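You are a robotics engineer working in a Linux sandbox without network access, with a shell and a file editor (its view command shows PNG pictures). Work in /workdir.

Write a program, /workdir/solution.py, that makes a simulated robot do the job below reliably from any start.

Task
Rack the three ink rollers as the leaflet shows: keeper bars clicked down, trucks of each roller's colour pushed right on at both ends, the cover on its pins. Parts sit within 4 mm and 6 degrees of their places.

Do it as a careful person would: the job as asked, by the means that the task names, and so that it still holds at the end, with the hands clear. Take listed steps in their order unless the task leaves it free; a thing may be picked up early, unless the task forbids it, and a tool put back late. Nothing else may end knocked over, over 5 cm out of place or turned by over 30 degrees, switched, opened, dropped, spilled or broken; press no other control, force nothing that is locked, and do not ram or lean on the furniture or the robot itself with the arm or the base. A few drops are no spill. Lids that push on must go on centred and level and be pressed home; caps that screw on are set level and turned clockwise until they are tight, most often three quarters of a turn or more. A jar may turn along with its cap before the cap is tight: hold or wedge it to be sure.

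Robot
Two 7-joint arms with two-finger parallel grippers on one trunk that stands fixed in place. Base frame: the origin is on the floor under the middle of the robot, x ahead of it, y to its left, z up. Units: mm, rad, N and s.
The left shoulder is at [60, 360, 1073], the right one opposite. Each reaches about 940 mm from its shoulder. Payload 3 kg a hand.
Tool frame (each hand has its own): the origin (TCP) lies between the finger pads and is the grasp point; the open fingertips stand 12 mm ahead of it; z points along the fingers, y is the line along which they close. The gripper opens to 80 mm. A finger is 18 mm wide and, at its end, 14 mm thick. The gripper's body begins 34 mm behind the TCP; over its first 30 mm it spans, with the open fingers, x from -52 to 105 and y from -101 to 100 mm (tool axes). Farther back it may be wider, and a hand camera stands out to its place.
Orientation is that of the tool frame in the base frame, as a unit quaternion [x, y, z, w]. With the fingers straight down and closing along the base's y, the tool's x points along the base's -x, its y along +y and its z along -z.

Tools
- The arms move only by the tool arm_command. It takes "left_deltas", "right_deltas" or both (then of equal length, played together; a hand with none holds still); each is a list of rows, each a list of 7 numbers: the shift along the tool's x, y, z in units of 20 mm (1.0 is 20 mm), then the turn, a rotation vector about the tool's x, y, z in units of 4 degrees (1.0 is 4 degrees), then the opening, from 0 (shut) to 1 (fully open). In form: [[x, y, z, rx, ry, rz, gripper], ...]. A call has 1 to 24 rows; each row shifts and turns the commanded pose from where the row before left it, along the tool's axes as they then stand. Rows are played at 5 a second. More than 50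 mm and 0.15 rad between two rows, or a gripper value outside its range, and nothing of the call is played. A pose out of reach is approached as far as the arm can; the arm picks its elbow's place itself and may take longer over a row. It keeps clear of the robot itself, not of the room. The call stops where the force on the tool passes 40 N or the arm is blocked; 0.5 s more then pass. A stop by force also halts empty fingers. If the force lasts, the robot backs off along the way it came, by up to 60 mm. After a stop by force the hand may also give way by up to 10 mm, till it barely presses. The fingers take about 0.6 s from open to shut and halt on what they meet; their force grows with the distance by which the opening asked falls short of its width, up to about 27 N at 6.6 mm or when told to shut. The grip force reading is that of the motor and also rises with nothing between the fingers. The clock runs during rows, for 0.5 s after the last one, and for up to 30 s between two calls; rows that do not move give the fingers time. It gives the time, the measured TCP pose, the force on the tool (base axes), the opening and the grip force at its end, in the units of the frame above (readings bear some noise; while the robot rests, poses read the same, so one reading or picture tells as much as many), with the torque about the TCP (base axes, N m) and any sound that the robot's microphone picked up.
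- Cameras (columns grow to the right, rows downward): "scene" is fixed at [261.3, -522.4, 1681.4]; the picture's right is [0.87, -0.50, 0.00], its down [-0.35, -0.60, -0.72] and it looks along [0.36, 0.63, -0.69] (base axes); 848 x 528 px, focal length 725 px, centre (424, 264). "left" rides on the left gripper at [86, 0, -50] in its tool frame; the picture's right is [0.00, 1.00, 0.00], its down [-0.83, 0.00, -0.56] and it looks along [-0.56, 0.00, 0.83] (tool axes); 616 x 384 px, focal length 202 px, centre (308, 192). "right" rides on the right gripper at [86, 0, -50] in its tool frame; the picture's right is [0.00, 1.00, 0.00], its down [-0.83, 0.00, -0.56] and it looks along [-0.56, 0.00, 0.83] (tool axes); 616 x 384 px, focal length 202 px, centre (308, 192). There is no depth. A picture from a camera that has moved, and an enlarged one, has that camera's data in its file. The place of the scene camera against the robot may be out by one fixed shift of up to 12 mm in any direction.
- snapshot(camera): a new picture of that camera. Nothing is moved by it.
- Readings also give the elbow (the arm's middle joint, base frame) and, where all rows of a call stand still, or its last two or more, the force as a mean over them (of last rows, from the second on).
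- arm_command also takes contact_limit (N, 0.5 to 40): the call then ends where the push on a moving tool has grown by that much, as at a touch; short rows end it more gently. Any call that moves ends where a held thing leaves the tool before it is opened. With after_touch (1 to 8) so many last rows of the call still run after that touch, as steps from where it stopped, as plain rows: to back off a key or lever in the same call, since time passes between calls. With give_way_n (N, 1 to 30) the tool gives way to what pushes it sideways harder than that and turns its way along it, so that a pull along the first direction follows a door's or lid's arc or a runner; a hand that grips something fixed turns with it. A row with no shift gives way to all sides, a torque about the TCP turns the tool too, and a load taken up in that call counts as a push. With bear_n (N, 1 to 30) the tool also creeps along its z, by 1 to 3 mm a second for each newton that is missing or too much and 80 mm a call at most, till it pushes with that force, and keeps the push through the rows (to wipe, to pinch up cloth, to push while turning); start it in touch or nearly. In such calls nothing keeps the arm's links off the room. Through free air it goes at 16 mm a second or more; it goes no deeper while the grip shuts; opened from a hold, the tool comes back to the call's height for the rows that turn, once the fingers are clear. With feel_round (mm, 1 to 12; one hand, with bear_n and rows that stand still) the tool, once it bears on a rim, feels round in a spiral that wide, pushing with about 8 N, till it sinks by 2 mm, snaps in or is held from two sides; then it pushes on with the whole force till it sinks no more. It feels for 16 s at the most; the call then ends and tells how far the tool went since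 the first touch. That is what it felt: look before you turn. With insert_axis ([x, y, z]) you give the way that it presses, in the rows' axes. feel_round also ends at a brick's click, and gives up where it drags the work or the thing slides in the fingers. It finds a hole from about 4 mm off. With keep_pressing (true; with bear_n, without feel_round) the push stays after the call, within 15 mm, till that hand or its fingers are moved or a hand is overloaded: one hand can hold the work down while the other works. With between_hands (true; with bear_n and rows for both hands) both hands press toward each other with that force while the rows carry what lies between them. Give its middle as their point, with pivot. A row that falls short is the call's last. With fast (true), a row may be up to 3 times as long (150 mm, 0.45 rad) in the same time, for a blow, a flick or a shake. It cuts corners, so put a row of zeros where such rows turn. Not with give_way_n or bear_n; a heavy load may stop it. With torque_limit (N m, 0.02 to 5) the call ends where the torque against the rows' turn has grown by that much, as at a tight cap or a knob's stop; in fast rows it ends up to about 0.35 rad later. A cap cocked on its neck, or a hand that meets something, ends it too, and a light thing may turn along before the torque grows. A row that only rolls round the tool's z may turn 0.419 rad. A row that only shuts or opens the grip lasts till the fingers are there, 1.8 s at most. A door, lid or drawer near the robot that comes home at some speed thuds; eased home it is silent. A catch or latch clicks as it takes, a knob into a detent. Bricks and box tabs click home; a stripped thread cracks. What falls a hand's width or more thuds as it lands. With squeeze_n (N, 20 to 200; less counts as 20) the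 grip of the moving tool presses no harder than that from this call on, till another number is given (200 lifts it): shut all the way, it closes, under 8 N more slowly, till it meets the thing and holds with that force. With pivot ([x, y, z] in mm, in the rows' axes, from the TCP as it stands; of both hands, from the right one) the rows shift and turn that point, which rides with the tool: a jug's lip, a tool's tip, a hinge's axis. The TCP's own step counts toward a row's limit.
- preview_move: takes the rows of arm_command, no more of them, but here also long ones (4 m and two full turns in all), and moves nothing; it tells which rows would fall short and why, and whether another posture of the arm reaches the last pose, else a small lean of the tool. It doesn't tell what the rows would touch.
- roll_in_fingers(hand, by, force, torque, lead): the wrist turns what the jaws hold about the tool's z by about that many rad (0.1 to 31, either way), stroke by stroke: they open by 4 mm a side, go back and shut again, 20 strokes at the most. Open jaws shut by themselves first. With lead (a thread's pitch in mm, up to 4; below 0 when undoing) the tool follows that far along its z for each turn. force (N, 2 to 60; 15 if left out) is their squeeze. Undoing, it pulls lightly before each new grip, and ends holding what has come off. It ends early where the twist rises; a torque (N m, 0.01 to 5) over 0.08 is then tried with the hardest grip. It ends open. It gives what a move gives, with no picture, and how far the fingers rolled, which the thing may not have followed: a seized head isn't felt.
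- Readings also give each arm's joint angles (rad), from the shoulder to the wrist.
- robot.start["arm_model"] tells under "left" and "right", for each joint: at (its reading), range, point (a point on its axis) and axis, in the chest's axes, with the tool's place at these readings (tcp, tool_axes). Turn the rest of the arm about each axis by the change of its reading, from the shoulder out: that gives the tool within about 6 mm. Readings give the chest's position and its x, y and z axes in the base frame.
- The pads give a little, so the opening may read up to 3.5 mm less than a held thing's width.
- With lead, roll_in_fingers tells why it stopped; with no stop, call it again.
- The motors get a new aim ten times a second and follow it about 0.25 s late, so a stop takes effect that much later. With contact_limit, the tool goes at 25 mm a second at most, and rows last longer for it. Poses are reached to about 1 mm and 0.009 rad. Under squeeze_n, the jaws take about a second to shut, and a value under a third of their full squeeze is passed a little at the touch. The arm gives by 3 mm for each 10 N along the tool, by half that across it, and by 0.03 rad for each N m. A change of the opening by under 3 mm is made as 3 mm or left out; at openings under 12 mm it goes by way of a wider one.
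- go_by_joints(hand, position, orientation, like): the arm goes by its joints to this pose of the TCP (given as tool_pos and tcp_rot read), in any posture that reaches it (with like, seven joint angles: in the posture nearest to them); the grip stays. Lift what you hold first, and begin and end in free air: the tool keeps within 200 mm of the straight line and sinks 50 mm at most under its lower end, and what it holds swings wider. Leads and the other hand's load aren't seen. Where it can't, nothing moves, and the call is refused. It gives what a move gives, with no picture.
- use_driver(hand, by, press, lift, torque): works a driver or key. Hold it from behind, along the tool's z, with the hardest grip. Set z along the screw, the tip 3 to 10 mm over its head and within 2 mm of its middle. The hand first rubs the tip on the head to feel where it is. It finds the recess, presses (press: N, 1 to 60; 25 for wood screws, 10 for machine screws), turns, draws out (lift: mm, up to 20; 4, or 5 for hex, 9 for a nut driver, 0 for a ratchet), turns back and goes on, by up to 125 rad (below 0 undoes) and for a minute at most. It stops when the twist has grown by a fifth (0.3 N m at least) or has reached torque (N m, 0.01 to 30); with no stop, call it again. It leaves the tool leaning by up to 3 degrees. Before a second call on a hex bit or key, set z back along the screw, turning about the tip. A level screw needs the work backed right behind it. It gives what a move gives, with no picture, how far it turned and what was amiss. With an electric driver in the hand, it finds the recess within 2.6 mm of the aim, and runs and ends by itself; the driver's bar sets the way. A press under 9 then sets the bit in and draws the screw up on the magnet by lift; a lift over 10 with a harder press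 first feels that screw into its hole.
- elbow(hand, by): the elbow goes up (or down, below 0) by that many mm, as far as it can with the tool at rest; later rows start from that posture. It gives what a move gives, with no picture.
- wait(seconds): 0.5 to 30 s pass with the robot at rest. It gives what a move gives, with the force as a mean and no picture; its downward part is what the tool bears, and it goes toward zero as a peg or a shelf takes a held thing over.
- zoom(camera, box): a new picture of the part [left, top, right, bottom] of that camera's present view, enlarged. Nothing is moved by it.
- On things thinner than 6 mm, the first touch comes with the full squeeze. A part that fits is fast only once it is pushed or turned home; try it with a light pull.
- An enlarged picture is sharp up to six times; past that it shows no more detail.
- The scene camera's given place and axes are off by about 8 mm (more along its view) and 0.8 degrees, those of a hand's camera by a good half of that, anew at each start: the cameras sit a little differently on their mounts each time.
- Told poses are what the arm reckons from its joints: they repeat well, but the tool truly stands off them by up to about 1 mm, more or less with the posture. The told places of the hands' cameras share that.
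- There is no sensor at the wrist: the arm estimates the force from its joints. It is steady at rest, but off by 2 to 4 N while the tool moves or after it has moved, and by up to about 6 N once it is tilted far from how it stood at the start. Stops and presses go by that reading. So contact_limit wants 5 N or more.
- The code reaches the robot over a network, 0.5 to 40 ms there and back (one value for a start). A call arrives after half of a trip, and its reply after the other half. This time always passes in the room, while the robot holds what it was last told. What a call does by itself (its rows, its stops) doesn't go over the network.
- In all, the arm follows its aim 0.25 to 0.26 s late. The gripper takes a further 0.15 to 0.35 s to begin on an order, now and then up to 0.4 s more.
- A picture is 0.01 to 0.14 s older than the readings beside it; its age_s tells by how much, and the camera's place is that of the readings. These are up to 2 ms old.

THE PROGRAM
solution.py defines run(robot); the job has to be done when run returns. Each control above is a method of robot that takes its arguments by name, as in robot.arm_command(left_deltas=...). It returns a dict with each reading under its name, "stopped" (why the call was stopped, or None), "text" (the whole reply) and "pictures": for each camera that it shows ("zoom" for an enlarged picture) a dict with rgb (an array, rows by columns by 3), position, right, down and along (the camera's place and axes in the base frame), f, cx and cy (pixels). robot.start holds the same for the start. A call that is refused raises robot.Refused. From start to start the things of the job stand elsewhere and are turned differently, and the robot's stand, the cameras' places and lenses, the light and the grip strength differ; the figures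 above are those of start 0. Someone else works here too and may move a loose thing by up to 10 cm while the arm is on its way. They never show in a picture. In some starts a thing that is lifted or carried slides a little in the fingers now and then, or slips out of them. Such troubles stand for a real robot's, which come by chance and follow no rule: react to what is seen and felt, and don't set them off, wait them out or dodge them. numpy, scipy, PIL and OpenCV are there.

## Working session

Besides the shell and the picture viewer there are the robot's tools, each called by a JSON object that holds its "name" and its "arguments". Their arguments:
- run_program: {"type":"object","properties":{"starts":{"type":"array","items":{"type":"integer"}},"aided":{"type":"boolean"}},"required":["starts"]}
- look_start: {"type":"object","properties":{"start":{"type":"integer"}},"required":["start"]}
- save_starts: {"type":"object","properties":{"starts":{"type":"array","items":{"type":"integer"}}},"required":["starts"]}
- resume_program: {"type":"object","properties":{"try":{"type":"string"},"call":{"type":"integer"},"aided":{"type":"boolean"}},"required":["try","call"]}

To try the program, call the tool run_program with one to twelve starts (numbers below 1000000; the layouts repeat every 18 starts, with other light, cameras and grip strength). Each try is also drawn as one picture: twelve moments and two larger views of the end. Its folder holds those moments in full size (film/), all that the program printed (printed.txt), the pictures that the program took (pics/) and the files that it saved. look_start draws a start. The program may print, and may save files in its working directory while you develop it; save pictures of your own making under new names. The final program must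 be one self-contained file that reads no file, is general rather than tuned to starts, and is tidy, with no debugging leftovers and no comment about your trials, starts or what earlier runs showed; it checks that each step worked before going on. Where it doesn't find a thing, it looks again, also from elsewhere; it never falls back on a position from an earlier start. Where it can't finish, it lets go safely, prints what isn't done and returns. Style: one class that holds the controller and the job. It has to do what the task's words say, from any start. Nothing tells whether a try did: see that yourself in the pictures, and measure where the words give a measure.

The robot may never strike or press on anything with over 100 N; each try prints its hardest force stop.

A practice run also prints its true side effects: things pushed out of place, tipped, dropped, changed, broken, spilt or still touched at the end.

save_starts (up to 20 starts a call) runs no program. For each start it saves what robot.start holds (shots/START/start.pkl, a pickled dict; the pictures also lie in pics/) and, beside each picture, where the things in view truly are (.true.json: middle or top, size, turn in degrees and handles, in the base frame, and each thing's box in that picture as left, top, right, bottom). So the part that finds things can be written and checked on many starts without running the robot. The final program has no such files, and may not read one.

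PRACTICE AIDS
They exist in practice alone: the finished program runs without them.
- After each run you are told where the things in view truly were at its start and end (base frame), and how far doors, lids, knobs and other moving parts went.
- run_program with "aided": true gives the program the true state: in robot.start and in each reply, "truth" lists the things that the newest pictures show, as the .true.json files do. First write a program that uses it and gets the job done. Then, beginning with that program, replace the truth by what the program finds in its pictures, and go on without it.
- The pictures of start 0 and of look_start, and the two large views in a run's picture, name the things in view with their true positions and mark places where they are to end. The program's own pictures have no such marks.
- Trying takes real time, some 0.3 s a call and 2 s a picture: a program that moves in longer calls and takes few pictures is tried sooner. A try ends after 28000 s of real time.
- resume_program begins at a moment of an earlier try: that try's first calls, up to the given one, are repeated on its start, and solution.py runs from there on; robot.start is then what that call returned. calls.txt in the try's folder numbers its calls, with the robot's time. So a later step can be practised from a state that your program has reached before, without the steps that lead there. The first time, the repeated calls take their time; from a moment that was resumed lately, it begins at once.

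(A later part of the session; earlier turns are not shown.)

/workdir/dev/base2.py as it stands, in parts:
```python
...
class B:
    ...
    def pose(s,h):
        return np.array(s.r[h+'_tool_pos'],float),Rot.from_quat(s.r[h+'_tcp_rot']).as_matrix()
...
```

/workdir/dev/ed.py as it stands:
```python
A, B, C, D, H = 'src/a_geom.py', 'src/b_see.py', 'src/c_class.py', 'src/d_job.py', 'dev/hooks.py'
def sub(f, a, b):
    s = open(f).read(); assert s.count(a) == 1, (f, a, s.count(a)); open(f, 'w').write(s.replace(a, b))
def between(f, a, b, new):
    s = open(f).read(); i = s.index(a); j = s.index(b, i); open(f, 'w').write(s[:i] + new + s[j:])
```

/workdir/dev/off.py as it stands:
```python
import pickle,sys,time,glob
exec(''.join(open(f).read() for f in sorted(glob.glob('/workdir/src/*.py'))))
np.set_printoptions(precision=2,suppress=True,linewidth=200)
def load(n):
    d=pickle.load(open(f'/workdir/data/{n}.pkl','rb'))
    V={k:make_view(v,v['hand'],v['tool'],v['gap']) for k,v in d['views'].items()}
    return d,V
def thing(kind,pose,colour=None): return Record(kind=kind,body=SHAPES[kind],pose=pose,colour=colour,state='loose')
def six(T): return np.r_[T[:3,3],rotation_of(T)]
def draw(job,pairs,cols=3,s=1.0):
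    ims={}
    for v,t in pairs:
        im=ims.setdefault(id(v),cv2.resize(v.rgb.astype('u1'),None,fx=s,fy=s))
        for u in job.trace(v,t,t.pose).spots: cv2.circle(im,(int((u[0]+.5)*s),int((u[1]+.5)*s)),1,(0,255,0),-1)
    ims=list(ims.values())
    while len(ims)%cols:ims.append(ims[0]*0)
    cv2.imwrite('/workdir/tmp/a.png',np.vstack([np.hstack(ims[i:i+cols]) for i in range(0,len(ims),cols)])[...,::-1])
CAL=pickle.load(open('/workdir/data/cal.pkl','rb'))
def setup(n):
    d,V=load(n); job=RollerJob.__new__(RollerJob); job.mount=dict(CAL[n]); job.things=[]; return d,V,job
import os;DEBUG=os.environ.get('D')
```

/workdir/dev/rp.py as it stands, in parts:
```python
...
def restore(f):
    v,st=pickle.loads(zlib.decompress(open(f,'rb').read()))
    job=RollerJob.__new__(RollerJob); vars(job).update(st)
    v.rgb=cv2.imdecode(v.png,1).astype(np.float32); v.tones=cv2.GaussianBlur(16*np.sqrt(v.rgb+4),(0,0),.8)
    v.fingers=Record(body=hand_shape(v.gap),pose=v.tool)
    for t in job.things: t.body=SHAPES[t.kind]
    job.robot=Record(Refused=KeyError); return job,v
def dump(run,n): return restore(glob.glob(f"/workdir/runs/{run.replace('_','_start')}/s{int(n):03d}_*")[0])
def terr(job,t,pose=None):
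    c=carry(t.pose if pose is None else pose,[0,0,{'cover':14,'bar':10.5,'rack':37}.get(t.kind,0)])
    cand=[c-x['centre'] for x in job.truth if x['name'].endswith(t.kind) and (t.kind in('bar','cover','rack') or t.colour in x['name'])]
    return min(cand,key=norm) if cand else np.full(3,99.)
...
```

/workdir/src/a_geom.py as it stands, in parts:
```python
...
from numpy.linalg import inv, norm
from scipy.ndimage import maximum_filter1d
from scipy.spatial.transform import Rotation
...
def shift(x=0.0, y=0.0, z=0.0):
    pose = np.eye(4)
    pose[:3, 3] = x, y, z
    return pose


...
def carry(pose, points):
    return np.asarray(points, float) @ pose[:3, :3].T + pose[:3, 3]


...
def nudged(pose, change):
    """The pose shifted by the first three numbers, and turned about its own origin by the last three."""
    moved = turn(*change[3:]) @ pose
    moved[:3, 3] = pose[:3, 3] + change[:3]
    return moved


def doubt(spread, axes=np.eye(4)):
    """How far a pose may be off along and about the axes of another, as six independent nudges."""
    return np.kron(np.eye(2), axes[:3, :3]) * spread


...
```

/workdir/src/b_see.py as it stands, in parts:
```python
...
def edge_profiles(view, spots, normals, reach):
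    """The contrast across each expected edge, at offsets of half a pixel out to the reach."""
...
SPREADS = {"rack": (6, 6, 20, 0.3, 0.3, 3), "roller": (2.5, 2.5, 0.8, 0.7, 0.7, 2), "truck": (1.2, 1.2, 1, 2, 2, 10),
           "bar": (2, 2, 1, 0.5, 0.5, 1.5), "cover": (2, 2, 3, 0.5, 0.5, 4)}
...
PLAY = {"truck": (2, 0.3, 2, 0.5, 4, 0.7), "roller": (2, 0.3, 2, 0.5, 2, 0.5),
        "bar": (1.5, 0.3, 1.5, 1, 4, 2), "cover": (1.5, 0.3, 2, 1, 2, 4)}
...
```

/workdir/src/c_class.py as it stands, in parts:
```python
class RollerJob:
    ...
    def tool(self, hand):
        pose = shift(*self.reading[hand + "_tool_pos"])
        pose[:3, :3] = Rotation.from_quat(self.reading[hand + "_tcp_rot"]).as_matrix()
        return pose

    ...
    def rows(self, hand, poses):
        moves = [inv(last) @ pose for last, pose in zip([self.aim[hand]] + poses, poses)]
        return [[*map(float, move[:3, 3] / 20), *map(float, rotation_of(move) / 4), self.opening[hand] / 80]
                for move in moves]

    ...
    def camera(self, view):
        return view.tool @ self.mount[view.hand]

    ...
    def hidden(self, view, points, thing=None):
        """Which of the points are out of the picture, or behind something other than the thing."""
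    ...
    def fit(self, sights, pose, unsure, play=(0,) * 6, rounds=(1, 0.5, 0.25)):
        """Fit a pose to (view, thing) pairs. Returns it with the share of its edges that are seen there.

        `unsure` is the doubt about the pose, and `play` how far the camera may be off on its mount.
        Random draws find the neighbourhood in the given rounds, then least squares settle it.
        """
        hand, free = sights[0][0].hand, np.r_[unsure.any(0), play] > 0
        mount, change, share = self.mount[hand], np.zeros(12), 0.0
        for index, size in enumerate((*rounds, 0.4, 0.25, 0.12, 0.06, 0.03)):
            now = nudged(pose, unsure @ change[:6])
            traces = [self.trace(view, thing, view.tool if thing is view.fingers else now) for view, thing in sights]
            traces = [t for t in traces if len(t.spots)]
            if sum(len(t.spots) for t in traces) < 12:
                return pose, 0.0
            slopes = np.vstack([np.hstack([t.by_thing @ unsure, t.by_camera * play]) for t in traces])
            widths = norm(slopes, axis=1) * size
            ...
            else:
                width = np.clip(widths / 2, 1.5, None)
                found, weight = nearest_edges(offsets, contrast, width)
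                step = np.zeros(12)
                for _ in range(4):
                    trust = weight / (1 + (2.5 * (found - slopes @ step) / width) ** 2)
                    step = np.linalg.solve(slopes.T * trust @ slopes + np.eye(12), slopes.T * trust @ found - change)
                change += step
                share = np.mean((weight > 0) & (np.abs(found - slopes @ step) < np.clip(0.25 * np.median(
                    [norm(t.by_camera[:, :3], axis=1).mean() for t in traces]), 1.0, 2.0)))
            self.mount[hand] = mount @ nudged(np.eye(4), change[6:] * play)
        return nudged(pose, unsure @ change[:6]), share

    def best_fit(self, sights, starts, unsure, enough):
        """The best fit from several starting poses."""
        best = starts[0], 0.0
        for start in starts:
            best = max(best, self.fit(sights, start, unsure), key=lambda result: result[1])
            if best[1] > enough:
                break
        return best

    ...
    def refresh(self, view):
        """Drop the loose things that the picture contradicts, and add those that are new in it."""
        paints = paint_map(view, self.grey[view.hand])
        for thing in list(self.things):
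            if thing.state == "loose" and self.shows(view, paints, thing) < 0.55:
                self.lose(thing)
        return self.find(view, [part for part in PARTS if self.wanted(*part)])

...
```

View /workdir/tmp/a.png

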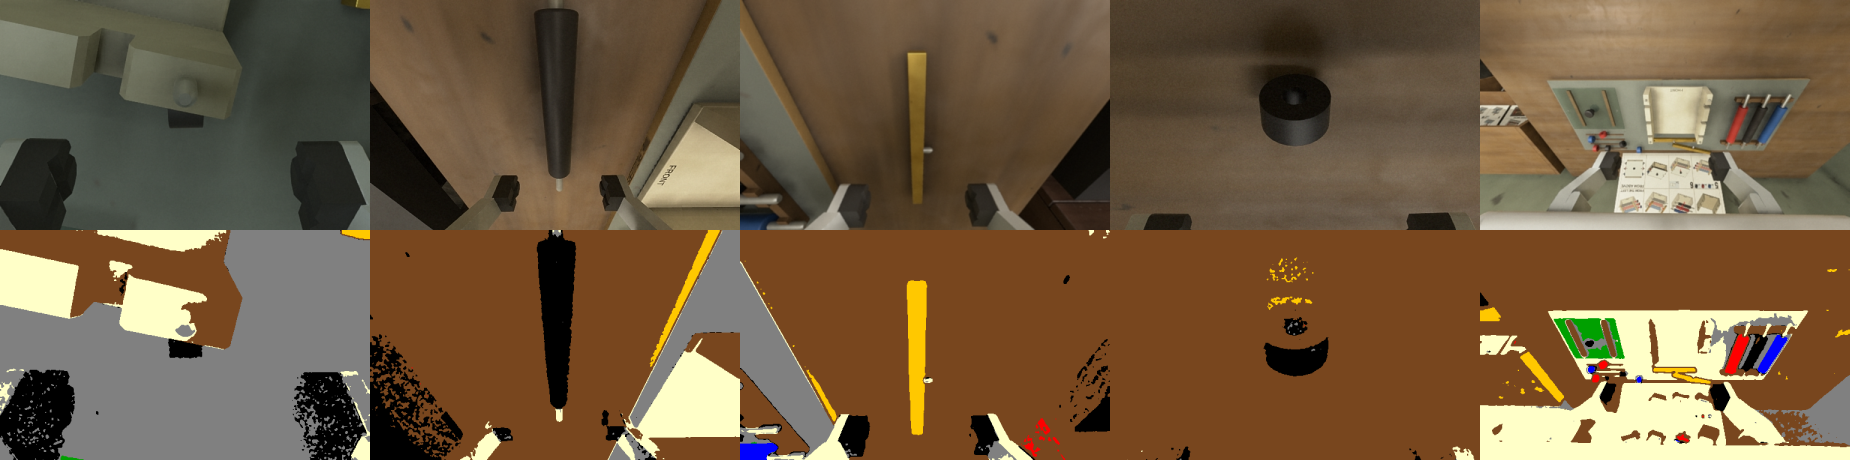

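```bash
cd /workdir && tail -12 runs/018_start70/calls.txt | tr '\n' ';'; tail -30 runs/018_start71/calls.txt | tr '\n' ';'; cat > solution.py <<'E'
import numpy as np
def run(robot):
    s = robot.start
    for h in ("left", "right"):
        print(h, s[h + "_tool_pos"], s[h + "_tcp_rot"], s[h + "_joint angles"], s[h + "_elbow"])
    if "arm_model" in s: print(s["arm_model"]["left"]["range"], s["arm_model"]["right"]["range"])
E
python3 -c "
import pickle;d=pickle.load(open('data/18.pkl','rb'))['model'];print(d['left']['range'],d['left']['at'],d['right']['at'],d['left']['point'][:3],d['left']['axis'][:3])"
```

```text
228 358.9 s arm_command;229 360.5 s arm_command;230 361.7 s arm_command;231 362.6 s arm_command;232 363.6 s arm_command;233 364.3 s arm_command;234 365.3 s arm_command;235 366.0 s arm_command;236 367.5 s arm_command;237 373.0 s arm_command;238 373.9 s arm_command;239 374.8 s arm_command;668 1167.5 s zoom;669 1169.6 s preview_move;670 1169.7 s preview_move;671 1171.2 s arm_command;672 1172.0 s arm_command;673 1173.3 s arm_command;674 1174.1 s arm_command;675 1175.0 s arm_command;676 1176.2 s arm_command;677 1177.0 s arm_command;678 1178.2 s arm_command;679 1178.9 s arm_command;680 1180.2 s arm_command;681 1180.9 s arm_command;682 1182.2 s arm_command;683 1182.9 s arm_command;684 1184.2 s arm_command;685 1184.9 s arm_command;686 1186.1 s arm_command;687 1186.9 s arm_command;688 1188.1 s arm_command;689 1188.8 s arm_command;690 1190.1 s arm_command;691 1191.0 s arm_command;692 1192.2 s arm_command;693 1193.0 s arm_command;694 1194.2 s arm_command;695 1194.9 s arm_command;696 1195.9 s arm_command;697 1200.4 s arm_command;[[-2.86234, 2.86234], [-1.72788, 1.72788], [-2.86234, 2.86234], [0.10472, 3.03687], [-2.86234, 2.86234], [-0.57596, 3.12414], [-3.64774, 2.07694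]] [-0.11729, -0.58486, 0.01414, 2.74872, 0.00942, 0.97721, -0.11048] [-0.30037, -0.36739, -0.01065, 2.50245, -0.00471, 1.00671, -0.30631] [[60.0, 360.0, 0.0], [60.0, 360.0, 0.0], [-113.3, 339.6, 263.5]] [[0.0, 0.0, -1.0], [-0.1171, 0.9931, 0.0], [0.5483, 0.0646, -0.8338]]
```

{"name": "resume_program", "arguments": {"try": "018_start70", "call": 228}}

```text
start 70: the program ran to its end; ended at 359 s after 0 calls; force stops 0; side effects: none; picture: runs/019_start70/film.png
truly, at the start (base frame, mm): black ink roller middle [697.0, 484.0, 773.0], turned 0.0 degrees; black roller truck middle [744.0, 56.0, 766.0], turned 67.0 degrees; black roller truck middle [824.0, -65.0, 766.0], turned -90.0 degrees; red ink roller middle [697.0, 424.0, 773.0], turned 0.0 degrees; red roller truck middle [771.0, -65.0, 766.0], turned -90.0 degrees; red roller truck middle [824.0, -115.0, 766.0], turned -90.0 degrees; blue ink roller middle [697.0, 544.0, 773.0], turned 0.0 degrees; blue roller truck middle [771.0, -115.0, 766.0], turned -90.0 degrees; blue roller truck middle [797.0, 21.0, 766.0], turned -179.0 degrees; dust cover middle [642.0, -70.0, 774.0], turned -90.0 degrees; keeper bar middle [785.0, 223.0, 759.0], turned 4.0 degrees; keeper bar middle [827.0, 210.0, 762.0], turned 0.0 degrees; roller rack middle [652.0, 210.0, 789.0], turned -90.0 degrees; roller board middle [697.0, 210.0, 757.0], turned -90.0 degrees
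truly, at the end (base frame, mm): black ink roller middle [596.0, 210.0, 808.0], turned -90.0 degrees; black roller truck middle [747.0, 55.0, 766.0], turned 67.0 degrees; black roller truck middle [824.0, -65.0, 766.0], turned -90.0 degrees; red ink roller middle [652.0, 210.0, 808.0], turned 90.0 degrees; red roller truck middle [771.0, -65.0, 766.0], turned -90.0 degrees; red roller truck middle [824.0, -115.0, 766.0], turned -90.0 degrees; blue ink roller middle [697.0, 544.0, 773.0], turned 0.0 degrees; blue roller truck middle [771.0, -115.0, 766.0], turned -90.0 degrees; blue roller truck middle [797.0, 18.0, 766.0], turned -179.0 degrees; dust cover middle [642.0, -70.0, 774.0], turned -90.0 degrees; keeper bar middle [443.0, 530.0, 750.0], turned 0.0 degrees; keeper bar middle [827.0, 210.0, 762.0], turned 0.0 degrees; roller rack middle [652.0, 210.0, 789.0], turned -90.0 degrees; roller board middle [697.0, 210.0, 757.0], turned -90.0 degrees
left [696.4, 538.4, 893.0] [1.0, 0.017, -0.006, -0.016] [-2.854, -0.658, 2.506, 1.751, 0.443, 0.888, -3.639] [309.2, 337.1, 1283.0]
right [380.8, -450.0, 1029.9] [0.001, 1.0, -0.001, 0.001] [-0.056, -0.654, -0.218, 2.782, -0.157, 1.005, -0.143] [-69.0, -371.1, 1373.0]
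[[-2.86234, 2.86234], [-1.72788, 1.72788], [-2.86234, 2.86234], [0.10472, 3.03687], [-2.86234, 2.86234], [-0.57596, 3.12414], [-3.64774, 2.07694]] [[-2.86234, 2.86234], [-1.72788, 1.72788], [-2.86234, 2.86234], [0.10472, 3.03687], [-2.86234, 2.86234], [-0.57596, 3.12414], [-3.64774, 2.07694]]
```

{"name": "resume_program", "arguments": {"try": "018_start71", "call": 685}}

```text
start 71: the program ran to its end; ended at 1185 s after 0 calls; force stops 0; side effects: none; picture: runs/020_start71/film.png
truly, at the start (base frame, mm): black ink roller middle [647.0, 434.0, 773.0], turned 0.0 degrees; black roller truck middle [731.0, -28.0, 766.0], turned 120.0 degrees; black roller truck middle [776.0, -115.0, 766.0], turned -90.0 degrees; red ink roller middle [647.0, 374.0, 773.0], turned 0.0 degrees; red roller truck middle [723.0, -115.0, 766.0], turned -90.0 degrees; red roller truck middle [776.0, -165.0, 766.0], turned -90.0 degrees; blue ink roller middle [647.0, 494.0, 773.0], turned 0.0 degrees; blue roller truck middle [723.0, -165.0, 766.0], turned -90.0 degrees; blue roller truck middle [751.0, 28.0, 766.0], turned 147.0 degrees; dust cover middle [592.0, -120.0, 774.0], turned -90.0 degrees; keeper bar middle [719.0, 181.0, 759.0], turned 74.0 degrees; keeper bar middle [771.0, 227.0, 759.0], turned 79.0 degrees; roller rack middle [602.0, 160.0, 789.0], turned -90.0 degrees; roller board middle [647.0, 160.0, 757.0], turned -90.0 degrees
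truly, at the end (base frame, mm): black ink roller middle [546.0, 161.0, 808.0], turned -90.0 degrees; black roller truck middle [732.0, -28.0, 766.0], turned 120.0 degrees; black roller truck middle [546.0, 258.0, 807.0], turned 90.0 degrees; red ink roller middle [602.0, 159.0, 808.0], turned -90.0 degrees; red roller truck middle [602.0, 258.0, 807.0], turned 90.0 degrees; red roller truck middle [776.0, -165.0, 766.0], turned -90.0 degrees; blue ink roller middle [659.0, 161.0, 808.0], turned -90.0 degrees; blue roller truck middle [723.0, -165.0, 766.0], turned -90.0 degrees; blue roller truck middle [659.0, 258.0, 807.0], turned -90.0 degrees; dust cover middle [592.0, -120.0, 774.0], turned -90.0 degrees; keeper bar middle [602.0, 244.0, 829.0], turned -90.0 degrees; keeper bar middle [602.0, 77.0, 829.0], turned 90.0 degrees; roller board middle [647.0, 160.0, 757.0], turned -90.0 degrees; roller rack middle [602.0, 160.0, 789.0], turned -90.0 degrees; roller leaflet middle [920.0, 164.0, 873.0], turned -90.0 degrees
left [380.5, 448.9, 1030.8] [-0.003, 1.0, 0.003, 0.001] [-1.161, -0.944, 0.841, 2.737, 0.691, 1.232, -0.84] [27.1, 130.0, 1303.0]
right [736.2, -36.6, 914.5] [0.862, -0.494, -0.099, -0.047] [2.855, -1.475, -1.607, 1.126, -1.253, 1.529, -1.265] [385.1, -369.9, 1100.0]
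[[-2.86234, 2.86234], [-1.72788, 1.72788], [-2.86234, 2.86234], [0.10472, 3.03687], [-2.86234, 2.86234], [-0.57596, 3.12414], [-3.64774, 2.07694]] [[-2.86234, 2.86234], [-1.72788, 1.72788], [-2.86234, 2.86234], [0.10472, 3.03687], [-2.86234, 2.86234], [-0.57596, 3.12414], [-3.64774, 2.07694]]
```

```bash
cd /workdir && python3 - <<'E'
exec(open('dev/ed.py').read())
sub(A, "from scipy.ndimage", "from scipy.linalg import eigh\nfrom scipy.ndimage")
between(C, "                share = np.mean((weight > 0)", "    def best_fit", '''            self.mount[hand] = mount @ nudged(np.eye(4), change[6:] * play)
        scale = np.median([norm(t.by_camera[:, :3], axis=1).mean() for t in traces])
        seen = (weight > 0) & (np.abs(found - slopes @ step) < np.clip(scale / 4, 1, 2))
        weakest = eigh(*(rows.T @ rows + np.eye(6) for rows in (slopes[seen, :6], slopes[:, :6])), eigvals_only=True)[0]
        self.stats = seen.mean(), weakest, len(seen)
        return nudged(pose, unsure @ change[:6]), seen.mean()

''')
sub(C, "mount, change, share = self.mount[hand], np.zeros(12), 0.0", "mount, change = self.mount[hand], np.zeros(12)")
E
cat > dev/q1.py <<'E'
exec(open('dev/rp.py').read())
rng=np.random.default_rng(0); out=[]
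for f in sorted(glob.glob('runs/018_*/s*_*.pkl'))[int(sys.argv[1])::2]:
    tag=f.split('_')[-1][:-4]; job,v=restore(f)
    if 'start57' in f and int(f.split('/s')[-1][:3])>22 or tag=='fail': continue
    eye=job.camera(v)[:3,3]
    if tag=='held': T=[(job.held,doubt(PLAY[job.held.kind],v.tool))]
    elif tag=='rack': T=[(job.rack,doubt((3,3,.7,.05,.05,1.5)))]
    elif tag=='seat':
        t=min([t for t in job.things if t.state=='seated'],key=lambda t:norm(t.pose[:3,3]-v.tool[:3,3])); T=[(t,doubt((0.7, 2, 0.5, 1, 1, 1) if t.kind in ("roller", "truck") else (1, 1, 1.5, 0.7, 0.7, 0.7),t.pose))]
    else:
        job.refresh(v); T=[(t,doubt(SPREADS[t.kind])) for t in job.things if t.state=='loose' and norm(terr(job,t))<14 and job.hidden(v,carry(t.pose,t.body.edges[:,:3]),t).mean()<.5]
    for t,U in T:
        if tag=='rack' and job.held and norm(terr(job,job.held))>4: continue
        base=shift(*-terr(job,t))@t.pose
        for k in range(6):
            off=np.zeros(3) if k==0 else (base[:3,1]*rng.choice([-1,1])*rng.uniform(5,20) if k<3 else rng.normal(size=3)*[12,12,1])
            job.stats=(0,0,0); p,s=job.fit([(v,t)],shift(*off)@base,U)
            out.append((f,tag if tag!='see' else 'see' if norm(eye-base[:3,3])<210 else 'far',t.kind,t.colour,k,norm(terr(job,t,p)),*job.stats))
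pickle.dump(out,open(f'tmp/q{sys.argv[1]}.pkl','wb'))
E
cat > dev/q2.py <<'E'
import pickle,numpy as np
o=pickle.load(open('tmp/q0.pkl','rb'))+pickle.load(open('tmp/q1.pkl','rb'))
for key in sorted({r[1:3] for r in o}):
    g=np.array([r[6:8] for r in o if r[1:3]==key and r[4]==0 and r[5]<3.5]).reshape(-1,2); b=np.array([r[6:8] for r in o if r[1:3]==key and r[5]>4.5]).reshape(-1,2)
    P=lambda x,q:' '.join(f'{v:.2f}' for v in np.percentile(x,q)) if len(x) else '-'
    print(f'{key[0]:5}{key[1]:7} good{len(g):4} share',P(g[:,0],[0,10,50]),'weak',P(g[:,1],[0,10,50]),f'| bad{len(b):4} share',P(b[:,0],[50,95,100]),'weak',P(b[:,1],[50,95,100]))
E
export OMP_NUM_THREADS=1; time (python3 dev/q1.py 0 & python3 dev/q1.py 1; wait); python3 dev/q2.py
```

```text
far  bar     good  32 share 0.57 0.72 0.88 weak 0.23 0.54 0.73 | bad 133 share 0.63 0.79 0.84 weak 0.33 0.64 0.75
far  cover   good  10 share 0.59 0.67 0.87 weak 0.18 0.34 0.64 | bad  40 share 0.48 0.70 0.81 weak 0.13 0.50 0.53
far  roller  good  21 share 0.64 0.74 0.86 weak 0.38 0.54 0.64 | bad  75 share 0.57 0.83 0.89 weak 0.29 0.56 0.73
far  truck   good  64 share 0.75 0.81 0.91 weak 0.56 0.64 0.84 | bad 272 share 0.52 0.80 0.99 weak 0.32 0.60 0.98
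held bar     good  18 share 0.64 0.75 0.91 weak 0.29 0.51 0.70 | bad  87 share 0.54 0.82 0.88 weak 0.13 0.49 0.61
held cover   good   1 share 0.76 0.76 0.76 weak 0.62 0.62 0.62 | bad   5 share 0.42 0.55 0.57 weak 0.15 0.33 0.36
held roller  good  33 share 0.00 0.49 0.75 weak 0.00 0.21 0.49 | bad 186 share 0.43 0.81 1.00 weak 0.16 0.55 1.00
held truck   good  28 share 0.96 0.97 1.00 weak 0.75 0.87 1.00 | bad 113 share 0.41 0.65 0.73 weak 0.19 0.45 0.57
rack rack    good  38 share 0.69 0.78 0.87 weak 0.47 0.54 0.71 | bad 139 share 0.43 0.66 0.84 weak 0.22 0.44 0.54
seat bar     good   6 share 0.83 0.83 0.86 weak 0.60 0.66 0.77 | bad  28 share 0.52 0.67 0.69 weak 0.15 0.45 0.46
seat cover   good   1 share 0.79 0.79 0.79 weak 0.60 0.60 0.60 | bad   5 share 0.47 0.71 0.72 weak 0.20 0.49 0.50
seat roller  good  12 share 0.76 0.76 0.81 weak 0.33 0.39 0.59 | bad  51 share 0.46 0.87 0.88 weak 0.18 0.39 0.75
seat truck   good  12 share 0.77 0.87 0.91 weak 0.52 0.66 0.74 | bad  47 share 0.15 0.48 0.55 weak 0.06 0.24 0.29
see  bar     good  28 share 0.71 0.79 0.93 weak 0.13 0.56 0.77 | bad 122 share 0.57 0.78 0.89 weak 0.15 0.45 0.52
see  cover   good   2 share 0.85 0.85 0.86 weak 0.71 0.72 0.73 | bad   6 share 0.46 0.54 0.54 weak 0.08 0.12 0.12
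see  roller  good  29 share 0.66 0.77 0.82 weak 0.36 0.39 0.54 | bad 106 share 0.60 0.81 0.89 weak 0.22 0.49 0.72
see  truck   good  37 share 0.83 0.88 0.93 weak 0.70 0.74 0.84 | bad 165 share 0.30 0.55 1.00 weak 0.11 0.32 1.00
real	1m12.735s
user	2m16.196s
sys	0m1.045s
```

```bash
cd /workdir && python3 - <<'E'
exec(open('dev/ed.py').read())
sub(C, "        self.stats = seen.mean(), weakest, len(seen)\n", '''        self.stats = seen.mean(), weakest, len(seen)
        cuts = np.cumsum([0] + [len(t.spots) for t in traces])
        along = np.concatenate([edge_profiles(t.view, t.spots + found[a:b, None] * t.normals, t.normals[:, ::-1] * (-1, 1), 0)[1][:, 0] for t, a, b in zip(traces, cuts, cuts[1:])])
        peak = np.take_along_axis(contrast, np.clip(np.rint(2 * (found + reach)).astype(int), 0, 4 * reach)[:, None], 1)[:, 0]
        tn = traces[0].view.tones; noise = np.median(norm(tn[::4, 2::4][:, :140] - tn[::4, :-2:4][:, :140], axis=2)) / 2
        self.stats += ((seen, peak, along, slopes[:, :6], noise, np.abs(found - slopes @ step) / np.clip(scale / 4, 1, 2)),)
''')
E
sed -i 's/job.stats=(0,0,0);/job.stats=(0,0,0,None);/' dev/q1.py; export OMP_NUM_THREADS=1; (python3 dev/q1.py 0 & python3 dev/q1.py 1; wait); cat > dev/q3.py <<'E'
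import pickle,numpy as np
from scipy.linalg import eigh
o=[r for r in pickle.load(open('tmp/q0.pkl','rb'))+pickle.load(open('tmp/q1.pkl','rb')) if r[-1] is not None and r[8]>25]
print('noise',np.percentile([r[-1][4] for r in o],[0,10,50,90,100]).round(2))
def q(r,f):
    seen,peak,along,J,noise,res=r[-1]; w=f(seen,peak,along,noise,res)*1.0
    return w.mean(),eigh(J.T*w@J+np.eye(6),J.T@J+np.eye(6),eigvals_only=True)[0]
F={'base':lambda s,p,a,n,r:s,'p3':lambda s,p,a,n,r:s&(p>3),'p4':lambda s,p,a,n,r:s&(p>4),'p6':lambda s,p,a,n,r:s&(p>6),
'dir.5':lambda s,p,a,n,r:s&(a<.5*p),'dir.3':lambda s,p,a,n,r:s&(a<.3*p),'dir.2':lambda s,p,a,n,r:s&(a<.2*p),'p3dir.3':lambda s,p,a,n,r:s&(p>3)&(a<.3*p),'p3dir.4':lambda s,p,a,n,r:s&(p>3)&(a<.4*p),'n3dir.4':lambda s,p,a,n,r:s&(p>3*n)&(a<.4*p),'n2dir.3':lambda s,p,a,n,r:s&(p>2*n)&(a<.3*p)}
G=[r for r in o if r[4]==0 and r[5]<3.5]; Bd=[r for r in o if r[5]>4.5]
def auc(g,b): return (g[:,None]>b[None]).mean()
for k,f in F.items():
    g=np.array([q(r,f) for r in G]); b=np.array([q(r,f) for r in Bd]); s=''
    for nm,h in(('share',lambda x:x[:,0]),('weak',lambda x:x[:,1]),('geo',lambda x:np.sqrt(x.prod(1)))):
        s+=f' {nm} auc {auc(h(g),h(b)):.3f} g3/10/50 {np.percentile(h(g),[3,10,50]).round(2)} b95/99 {np.percentile(h(b),[95,99]).round(2)}' if nm!='share' else f' share auc {auc(h(g),h(b)):.3f}'
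    print(f'{k:8}',s)
E
python3 dev/q3.py
```

```text
noise [0.35 0.5  0.82 1.25 1.8 ]
base      share auc 0.970 weak auc 0.966 g3/10/50 [0.33 0.5  0.73] b95/99 [0.52 0.7 ] geo auc 0.973 g3/10/50 [0.48 0.62 0.8 ] b95/99 [0.61 0.77]
p3        share auc 0.973 weak auc 0.970 g3/10/50 [0.29 0.48 0.73] b95/99 [0.48 0.66] geo auc 0.975 g3/10/50 [0.44 0.6  0.79] b95/99 [0.58 0.74]
p4        share auc 0.974 weak auc 0.971 g3/10/50 [0.27 0.44 0.71] b95/99 [0.45 0.62] geo auc 0.976 g3/10/50 [0.41 0.57 0.79] b95/99 [0.55 0.7 ]
p6        share auc 0.971 weak auc 0.968 g3/10/50 [0.16 0.39 0.69] b95/99 [0.39 0.55] geo auc 0.973 g3/10/50 [0.3  0.52 0.77] b95/99 [0.51 0.65]
dir.5     share auc 0.968 weak auc 0.979 g3/10/50 [0.27 0.37 0.62] b95/99 [0.3  0.52] geo auc 0.981 g3/10/50 [0.38 0.49 0.71] b95/99 [0.43 0.63]
dir.3     share auc 0.956 weak auc 0.977 g3/10/50 [0.16 0.28 0.55] b95/99 [0.23 0.46] geo auc 0.979 g3/10/50 [0.29 0.4  0.65] b95/99 [0.35 0.57]
dir.2     share auc 0.942 weak auc 0.974 g3/10/50 [0.13 0.2  0.46] b95/99 [0.17 0.39] geo auc 0.975 g3/10/50 [0.23 0.3  0.57] b95/99 [0.29 0.51]
p3dir.3   share auc 0.957 weak auc 0.977 g3/10/50 [0.16 0.27 0.54] b95/99 [0.22 0.46] geo auc 0.979 g3/10/50 [0.26 0.39 0.64] b95/99 [0.34 0.57]
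p3dir.4   share auc 0.964 weak auc 0.978 g3/10/50 [0.19 0.31 0.6 ] b95/99 [0.25 0.49] geo auc 0.980 g3/10/50 [0.31 0.44 0.69] b95/99 [0.37 0.6 ]
n3dir.4   share auc 0.964 weak auc 0.978 g3/10/50 [0.22 0.32 0.6 ] b95/99 [0.26 0.49] geo auc 0.980 g3/10/50 [0.33 0.44 0.69] b95/99 [0.38 0.6 ]
n2dir.3   share auc 0.956 weak auc 0.977 g3/10/50 [0.16 0.28 0.55] b95/99 [0.23 0.46] geo auc 0.979 g3/10/50 [0.29 0.4  0.65] b95/99 [0.35 0.57]
```

```bash
cd /workdir; wc -l src/*; cat mk.sh; cat src/a_geom.py
```

```text
  267 src/a_geom.py
  259 src/b_see.py
  512 src/c_class.py
  375 src/d_job.py
 1413 total
#!/bin/bash
cd /workdir; cat src/*.py > solution.py
[ "$1" = dev ] && cat dev/hooks.py >> solution.py
python3 -c "import ast;ast.parse(open('solution.py').read())"; wc -l solution.py
"""Rack three ink rollers as the leaflet shows, with two arms and their hand cameras.

Poses are 4 x 4 matrices in the base frame. Lengths are in mm, angles in degrees.
Things are found by colour, measured by fitting their edges, and taken with a grasp
that is clear and in reach both where they lie and where they are to go.
"""
from functools import lru_cache
from itertools import product
from types import SimpleNamespace as Record

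import cv2
import numpy as np
from numpy.linalg import inv, norm
from scipy.linalg import eigh
from scipy.ndimage import maximum_filter1d
from scipy.spatial.transform import Rotation


# ---------------------------------------------------------------- poses

def shift(x=0.0, y=0.0, z=0.0):
    pose = np.eye(4)
    pose[:3, 3] = x, y, z
    return pose


def turn(x=0.0, y=0.0, z=0.0):
    pose = np.eye(4)
    pose[:3, :3] = cv2.Rodrigues(np.radians([x, y, z], dtype=float))[0]
    return pose


def carry(pose, points):
    return np.asarray(points, float) @ pose[:3, :3].T + pose[:3, 3]


def rotation_of(pose):
    return np.degrees(cv2.Rodrigues(pose[:3, :3])[0].ravel())


def distance(a, b):
    return norm(a[:3, 3] - b[:3, 3])


def angle(a, b):
    return np.degrees(np.arccos(np.clip(np.dot(a, b) / norm(a) / norm(b), -1, 1)))


def blend(start, end, share):
    pose = start @ turn(*share * rotation_of(inv(start) @ end))
    pose[:3, 3] = (1 - share) * start[:3, 3] + share * end[:3, 3]
    return pose


def nudged(pose, change):
    """The pose shifted by the first three numbers, and turned about its own origin by the last three."""
    moved = turn(*change[3:]) @ pose
    moved[:3, 3] = pose[:3, 3] + change[:3]
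    return moved


def doubt(spread, axes=np.eye(4)):
    """How far a pose may be off along and about the axes of another, as six independent nudges."""
    return np.kron(np.eye(2), axes[:3, :3]) * spread


UP = np.array([0.0, 0.0, 1.0])
DOWN = turn(y=180)  # fingers down, camera on the robot's side
FLIP = turn(z=180)


# ---------------------------------------------------------------- shapes

def block(low, high):
    """A box, as (centre, half sizes, mask of the round axes)."""
    return np.add(high, low) / 2, np.abs(np.subtract(high, low)) / 2, np.zeros(3)


def rod(axis, centre, radius, length):
    along = np.eye(3)[axis]
    return np.array(centre, float), along * length / 2 + (1 - along) * radius, 1 - along


def line(start, end, step=6.0):
    """Samples of a straight edge, as rows of point and direction."""
    span = np.subtract(end, start, dtype=float)
    count = max(2, int(norm(span) / step))
    points = start + np.linspace(0, 1, count + 2)[1:-1, None] * span
    return np.hstack([points, np.tile(span / norm(span), (count, 1))])


def ring(axis, centre, radius, count=24):
    first, second = np.delete(np.eye(3), axis, 0)
    phase = np.linspace(0, 2 * np.pi, count, endpoint=False)[:, None]
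    return np.hstack([centre + radius * (first * np.cos(phase) + second * np.sin(phase)),
                      second * np.cos(phase) - first * np.sin(phase)])


def corners(solid):
    centre, half, round_axes = solid
    if round_axes.any():
        axis = round_axes.argmin()
        return np.vstack([ring(axis, centre + side * half * (1 - round_axes), half[axis - 1])[:, :3]
                          for side in (-1, 1)])
    return centre + half * np.array(list(product((-1, 1), repeat=3)))


def frame(solid, step):
    points = corners(solid)
    return [line(points[i], points[i | bit], step) for i in range(8) for bit in (1, 2, 4) if not i & bit]


def skin(solid, step):
    """Points that cover the surface of a solid's box."""
    centre, half, _ = solid
    grid = np.array(list(product(*(np.linspace(-1, 1, int(2 * h / step) + 2) for h in half))))
    return centre + half * grid[np.abs(grid).max(1) == 1]


def shape(solids, edges=(), painted=1, marks=None):
    """A rigid body. The first `painted` solids bear its colour; `marks` are pairs of points that look unlike."""
    centres, halves, rounds = map(np.array, zip(*solids))
    points = np.vstack([corners(solid) for solid in solids])
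    return Record(solids=solids, centres=centres, halves=halves, rounds=rounds, points=points, marks=marks,
                  radii=np.where(rounds.any(1), (halves * rounds).max(1), 1e4), low=points.min(0), high=points.max(0),
                  edges=np.vstack([np.zeros((0, 6)), *edges]), painted=[corners(s) for s in solids[:painted]])


def outline(body, eye):
    """All edges of a body, with the contours that its rods show to this eye."""
    edges = [body.edges]
    for centre, half, round_axes in body.solids:
        if round_axes.any():
            along, radius = 1 - round_axes, (half * round_axes).max()
            away = (eye - centre) * round_axes
            if norm(away) > 2 * radius:
                lean = radius / norm(away)
                away /= norm(away)
                for side in (-1, 1):
                    middle = centre + radius * (lean * away + side * np.sqrt(1 - lean ** 2) * np.cross(along, away))
                    edges.append(line(middle - half * along, middle + half * along, np.sqrt(half @ along) / 1.5))
    return np.vstack(edges)


def hides(body, points, eye, margin):
    """Which of the points the body, grown by the margin, hides from the eye (all in its frame)."""
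    start = points[:, None] - body.centres
    ray = (eye - points)[:, None] + 1e-9
    one, other = (-body.halves - margin - start) / ray, (body.halves + margin - start) / ray
    enter, leave = np.minimum(one, other).max(2), np.maximum(one, other).min(2)
    a = (body.rounds * ray * ray).sum(2) + 1e-12
    b = (body.rounds * ray * start).sum(2)
    room = b * b - a * ((body.rounds * start * start).sum(2) - (body.radii + margin / 2) ** 2)
    root = np.sqrt(np.maximum(room, 0))
    enter, leave = np.maximum(enter, (-b - root) / a), np.minimum(leave, (-b + root) / a)
    return (np.maximum(enter, 0) < np.minimum(leave, 1)).any(1)


def gaps(body, points):
    """How far each of the points (in the body's frame) is outside the body."""
    offset = np.abs(points[:, None] - body.centres)
    flat = offset - body.halves
    radial = norm(offset * body.rounds, axis=2, keepdims=True) - body.radii[:, None]
    outside = np.concatenate([np.where(body.rounds > 0, -1e4, flat), radial], axis=2)
    return (norm(np.maximum(outside, 0), axis=2) + np.minimum(outside.max(2), 0)).min(1)


def pin(x, y, foot):
    """The solid and the edges of a locating pin."""
    return rod(2, (x, y, foot + 3), 3, 6), ring(2, (x, y, foot + 9), 1.5, 8)


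def rack_shape():
    solids, edges, pins = [block((-92, -90.5, 0), (92, 90.5, 12))], [], []
    profile = [(-92, 12), (-92, 66)]
    for x in (-56, 0, 56):
        profile += [(x - 7.25, 66), (x - 5.25, 63), (x - 5.25, 51), (x + 5.25, 51), (x + 5.25, 63), (x + 7.25, 66)]
    profile += [(92, 66), (92, 12)]
    for side in (-1, 1):
        inner, outer = 76.5 * side, 90.5 * side
        solids.append(block((-92, inner, 0), (92, outer, 51)))
        for low, high in ((-92, -61.25), (-50.75, -5.25), (5.25, 50.75), (61.25, 92)):
            solids += [block((low, inner, 0), (high, outer, 63)), block((low + 2, inner, 0), (high - 2, outer, 66))]
        edges += [line((a[0], y, a[1]), (b[0], y, b[1]), 5)
                  for y in (inner, outer) for a, b in zip(profile, profile[1:])]
        edges += [line((x, inner, z), (x, outer, z), 4) for x, z in profile[1:-1]]
        edges.append(line((92 * side, -76.5, 12), (92 * side, 76.5, 12), 10))
        pins += [pin(x, 83.5 * side, 66) for x in (-78, 78)]
    return shape(solids + [solid for solid, _ in pins], edges + [tip for _, tip in pins], len(solids))


def roller_shape():
    solids = [rod(1, (0, 0, 0), 13.9, 150)] + [rod(1, (0, y, 0), 4.9, 39) for y in (-94.5, 94.5)]
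    return shape(solids, [ring(1, (0, side * y, 0), radius, count)
                          for side in (-1, 1) for y, radius, count in ((74.9, 13.8, 40), (118, 3.4, 12))])


def truck_shape():
    return shape([rod(1, (0, 0, 0), 13.9, 13.8)], [ring(1, (0, y, 0), radius, count)
                                                   for y in (-6.9, 6.9) for radius, count in ((13.8, 48), (5.1, 20))])


def bar_shape():
    body, (post, tip) = block((-7, -88, 0), (7, 88, 12)), pin(0, 0, 12)
    holes = [ring(2, (0, y, z), 3.5, 16) for y in (-78, 78) for z in (0, 12)]
    on_post = np.array(list(product((0,), (-2, -1, 0, 1, 2), (15, 16.5, 18, 19.5))))
    beside = on_post + 9 * np.outer(np.sign(on_post[:, 1] + 0.5), (0, 1, 0))
    return shape([body, post], frame(body, 8) + holes + [tip, ring(2, (0, 0, 12), 3, 10)], 1, (on_post, beside))


def cover_shape():
    plate = block((-80, -95, 0), (80, 95, 3))
    rim = corners(plate)[[1, 3, 7, 5, 1]] - 1.5 * UP
    edges = [line(a, b, 5) for a, b in zip(rim, rim[1:])]
    border = np.vstack(edges)[:, :3]
    edges += [ring(2, (0, y, 3), 4, 16) for y in (-83.5, 83.5)] + [ring(2, (0, 0, z), 13.8, 32) for z in (16, 28)]
    return shape([rod(2, (0, 0, 22), 13.8, 12), rod(2, (0, 0, 9.5), 9, 13), plate], edges, 2,
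                 (0.95 * border, 1.05 * border))


def board_shape():
    plate = block((-155, -390, -12), (155, 390, 0))
    rim = corners(plate)[[1, 3, 7, 5, 1]]
    rails = [block((x - 2.75, -350, 0), (x + 2.75, -200, 4)) for x in (62, 88.4, 115, 141.3)]
    rails += [block((x - 8, 184, 0), (x + 8, 364, 22)) for x in (-90, 90)]
    rails += [block((-120, y - 5, 0), (10, y + 5, 8)) for y in (-335, -225)]
    return shape([plate] + rails, [line(a, b, 12) for a, b in zip(rim, rim[1:])])


def leaflet_shape():
    """The page, with x up along it from its lower edge and z toward the reader."""
    page = block((0, -210, -3), (300, 210, 0))
    rim = corners(page)[[1, 3, 7, 5, 1]]
    return shape([page], [line(a, b, 12) for a, b in zip(rim, rim[1:])])


SHAPES = {"rack": rack_shape(), "roller": roller_shape(), "truck": truck_shape(), "bar": bar_shape(),
          "cover": cover_shape(), "board": board_shape(), "leaflet": leaflet_shape()}


def finger_solids(gap):
    return [block((-width, side * (gap / 2 + inner), back), (width, side * (gap / 2 + outer), front))
            for side in (-1, 1)
            for width, inner, outer, back, front in ((9, 0, 14.3, -6, 10.5), (10, 7, 21, -15, -6),
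                                                     (10.5, 11, 27, -34, -15))]


PALM = block((-22, -101, -112), (22, 101, -34))


def hand_shape(gap):
    """The fingers and the palm as the hand's own camera sees them."""
    edges = [((8.7, 1.5, 9.97), (8.7, 8, 9.97)), ((8.98, 9.35, 7), (8.98, 9.35, -6)),
             ((8.98, 14.28, 7), (8.98, 14.28, -6)), ((9.11, 9, -5.84), (9.11, 13.5, -5.84)),
             ((9, 7.96, -5.84), (-7, 7.96, -5.84)), ((-7.8, 1.5, -5.8), (-7.8, 7, -5.8))]
    return shape(finger_solids(gap) + [PALM],
                 [line(*(np.add(edge, (0, gap / 2, 0)) * (1, side, 1)), 1.0) for edge in edges for side in (-1, 1)])


@lru_cache
def hand_skin(gap):
    """Points all over the hand, and the room that each of them wants."""
    fingers = np.vstack([skin(solid, 4) for solid in finger_solids(gap)])
    body = np.vstack([skin(PALM, 8), skin(block((-53, -25, -86), (-22, 25, -45)), 8),
                      skin(block((76, -15, -88), (112, 15, -50)), 8), skin(block((22, -6, -102), (76, 6, -72)), 8),
                      skin(block((-46, -46, -260), (46, 46, -112)), 23)])
    return np.vstack([fingers, body]), np.r_[np.full(len(fingers), 1.0), np.full(len(body), 2.5)]
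```

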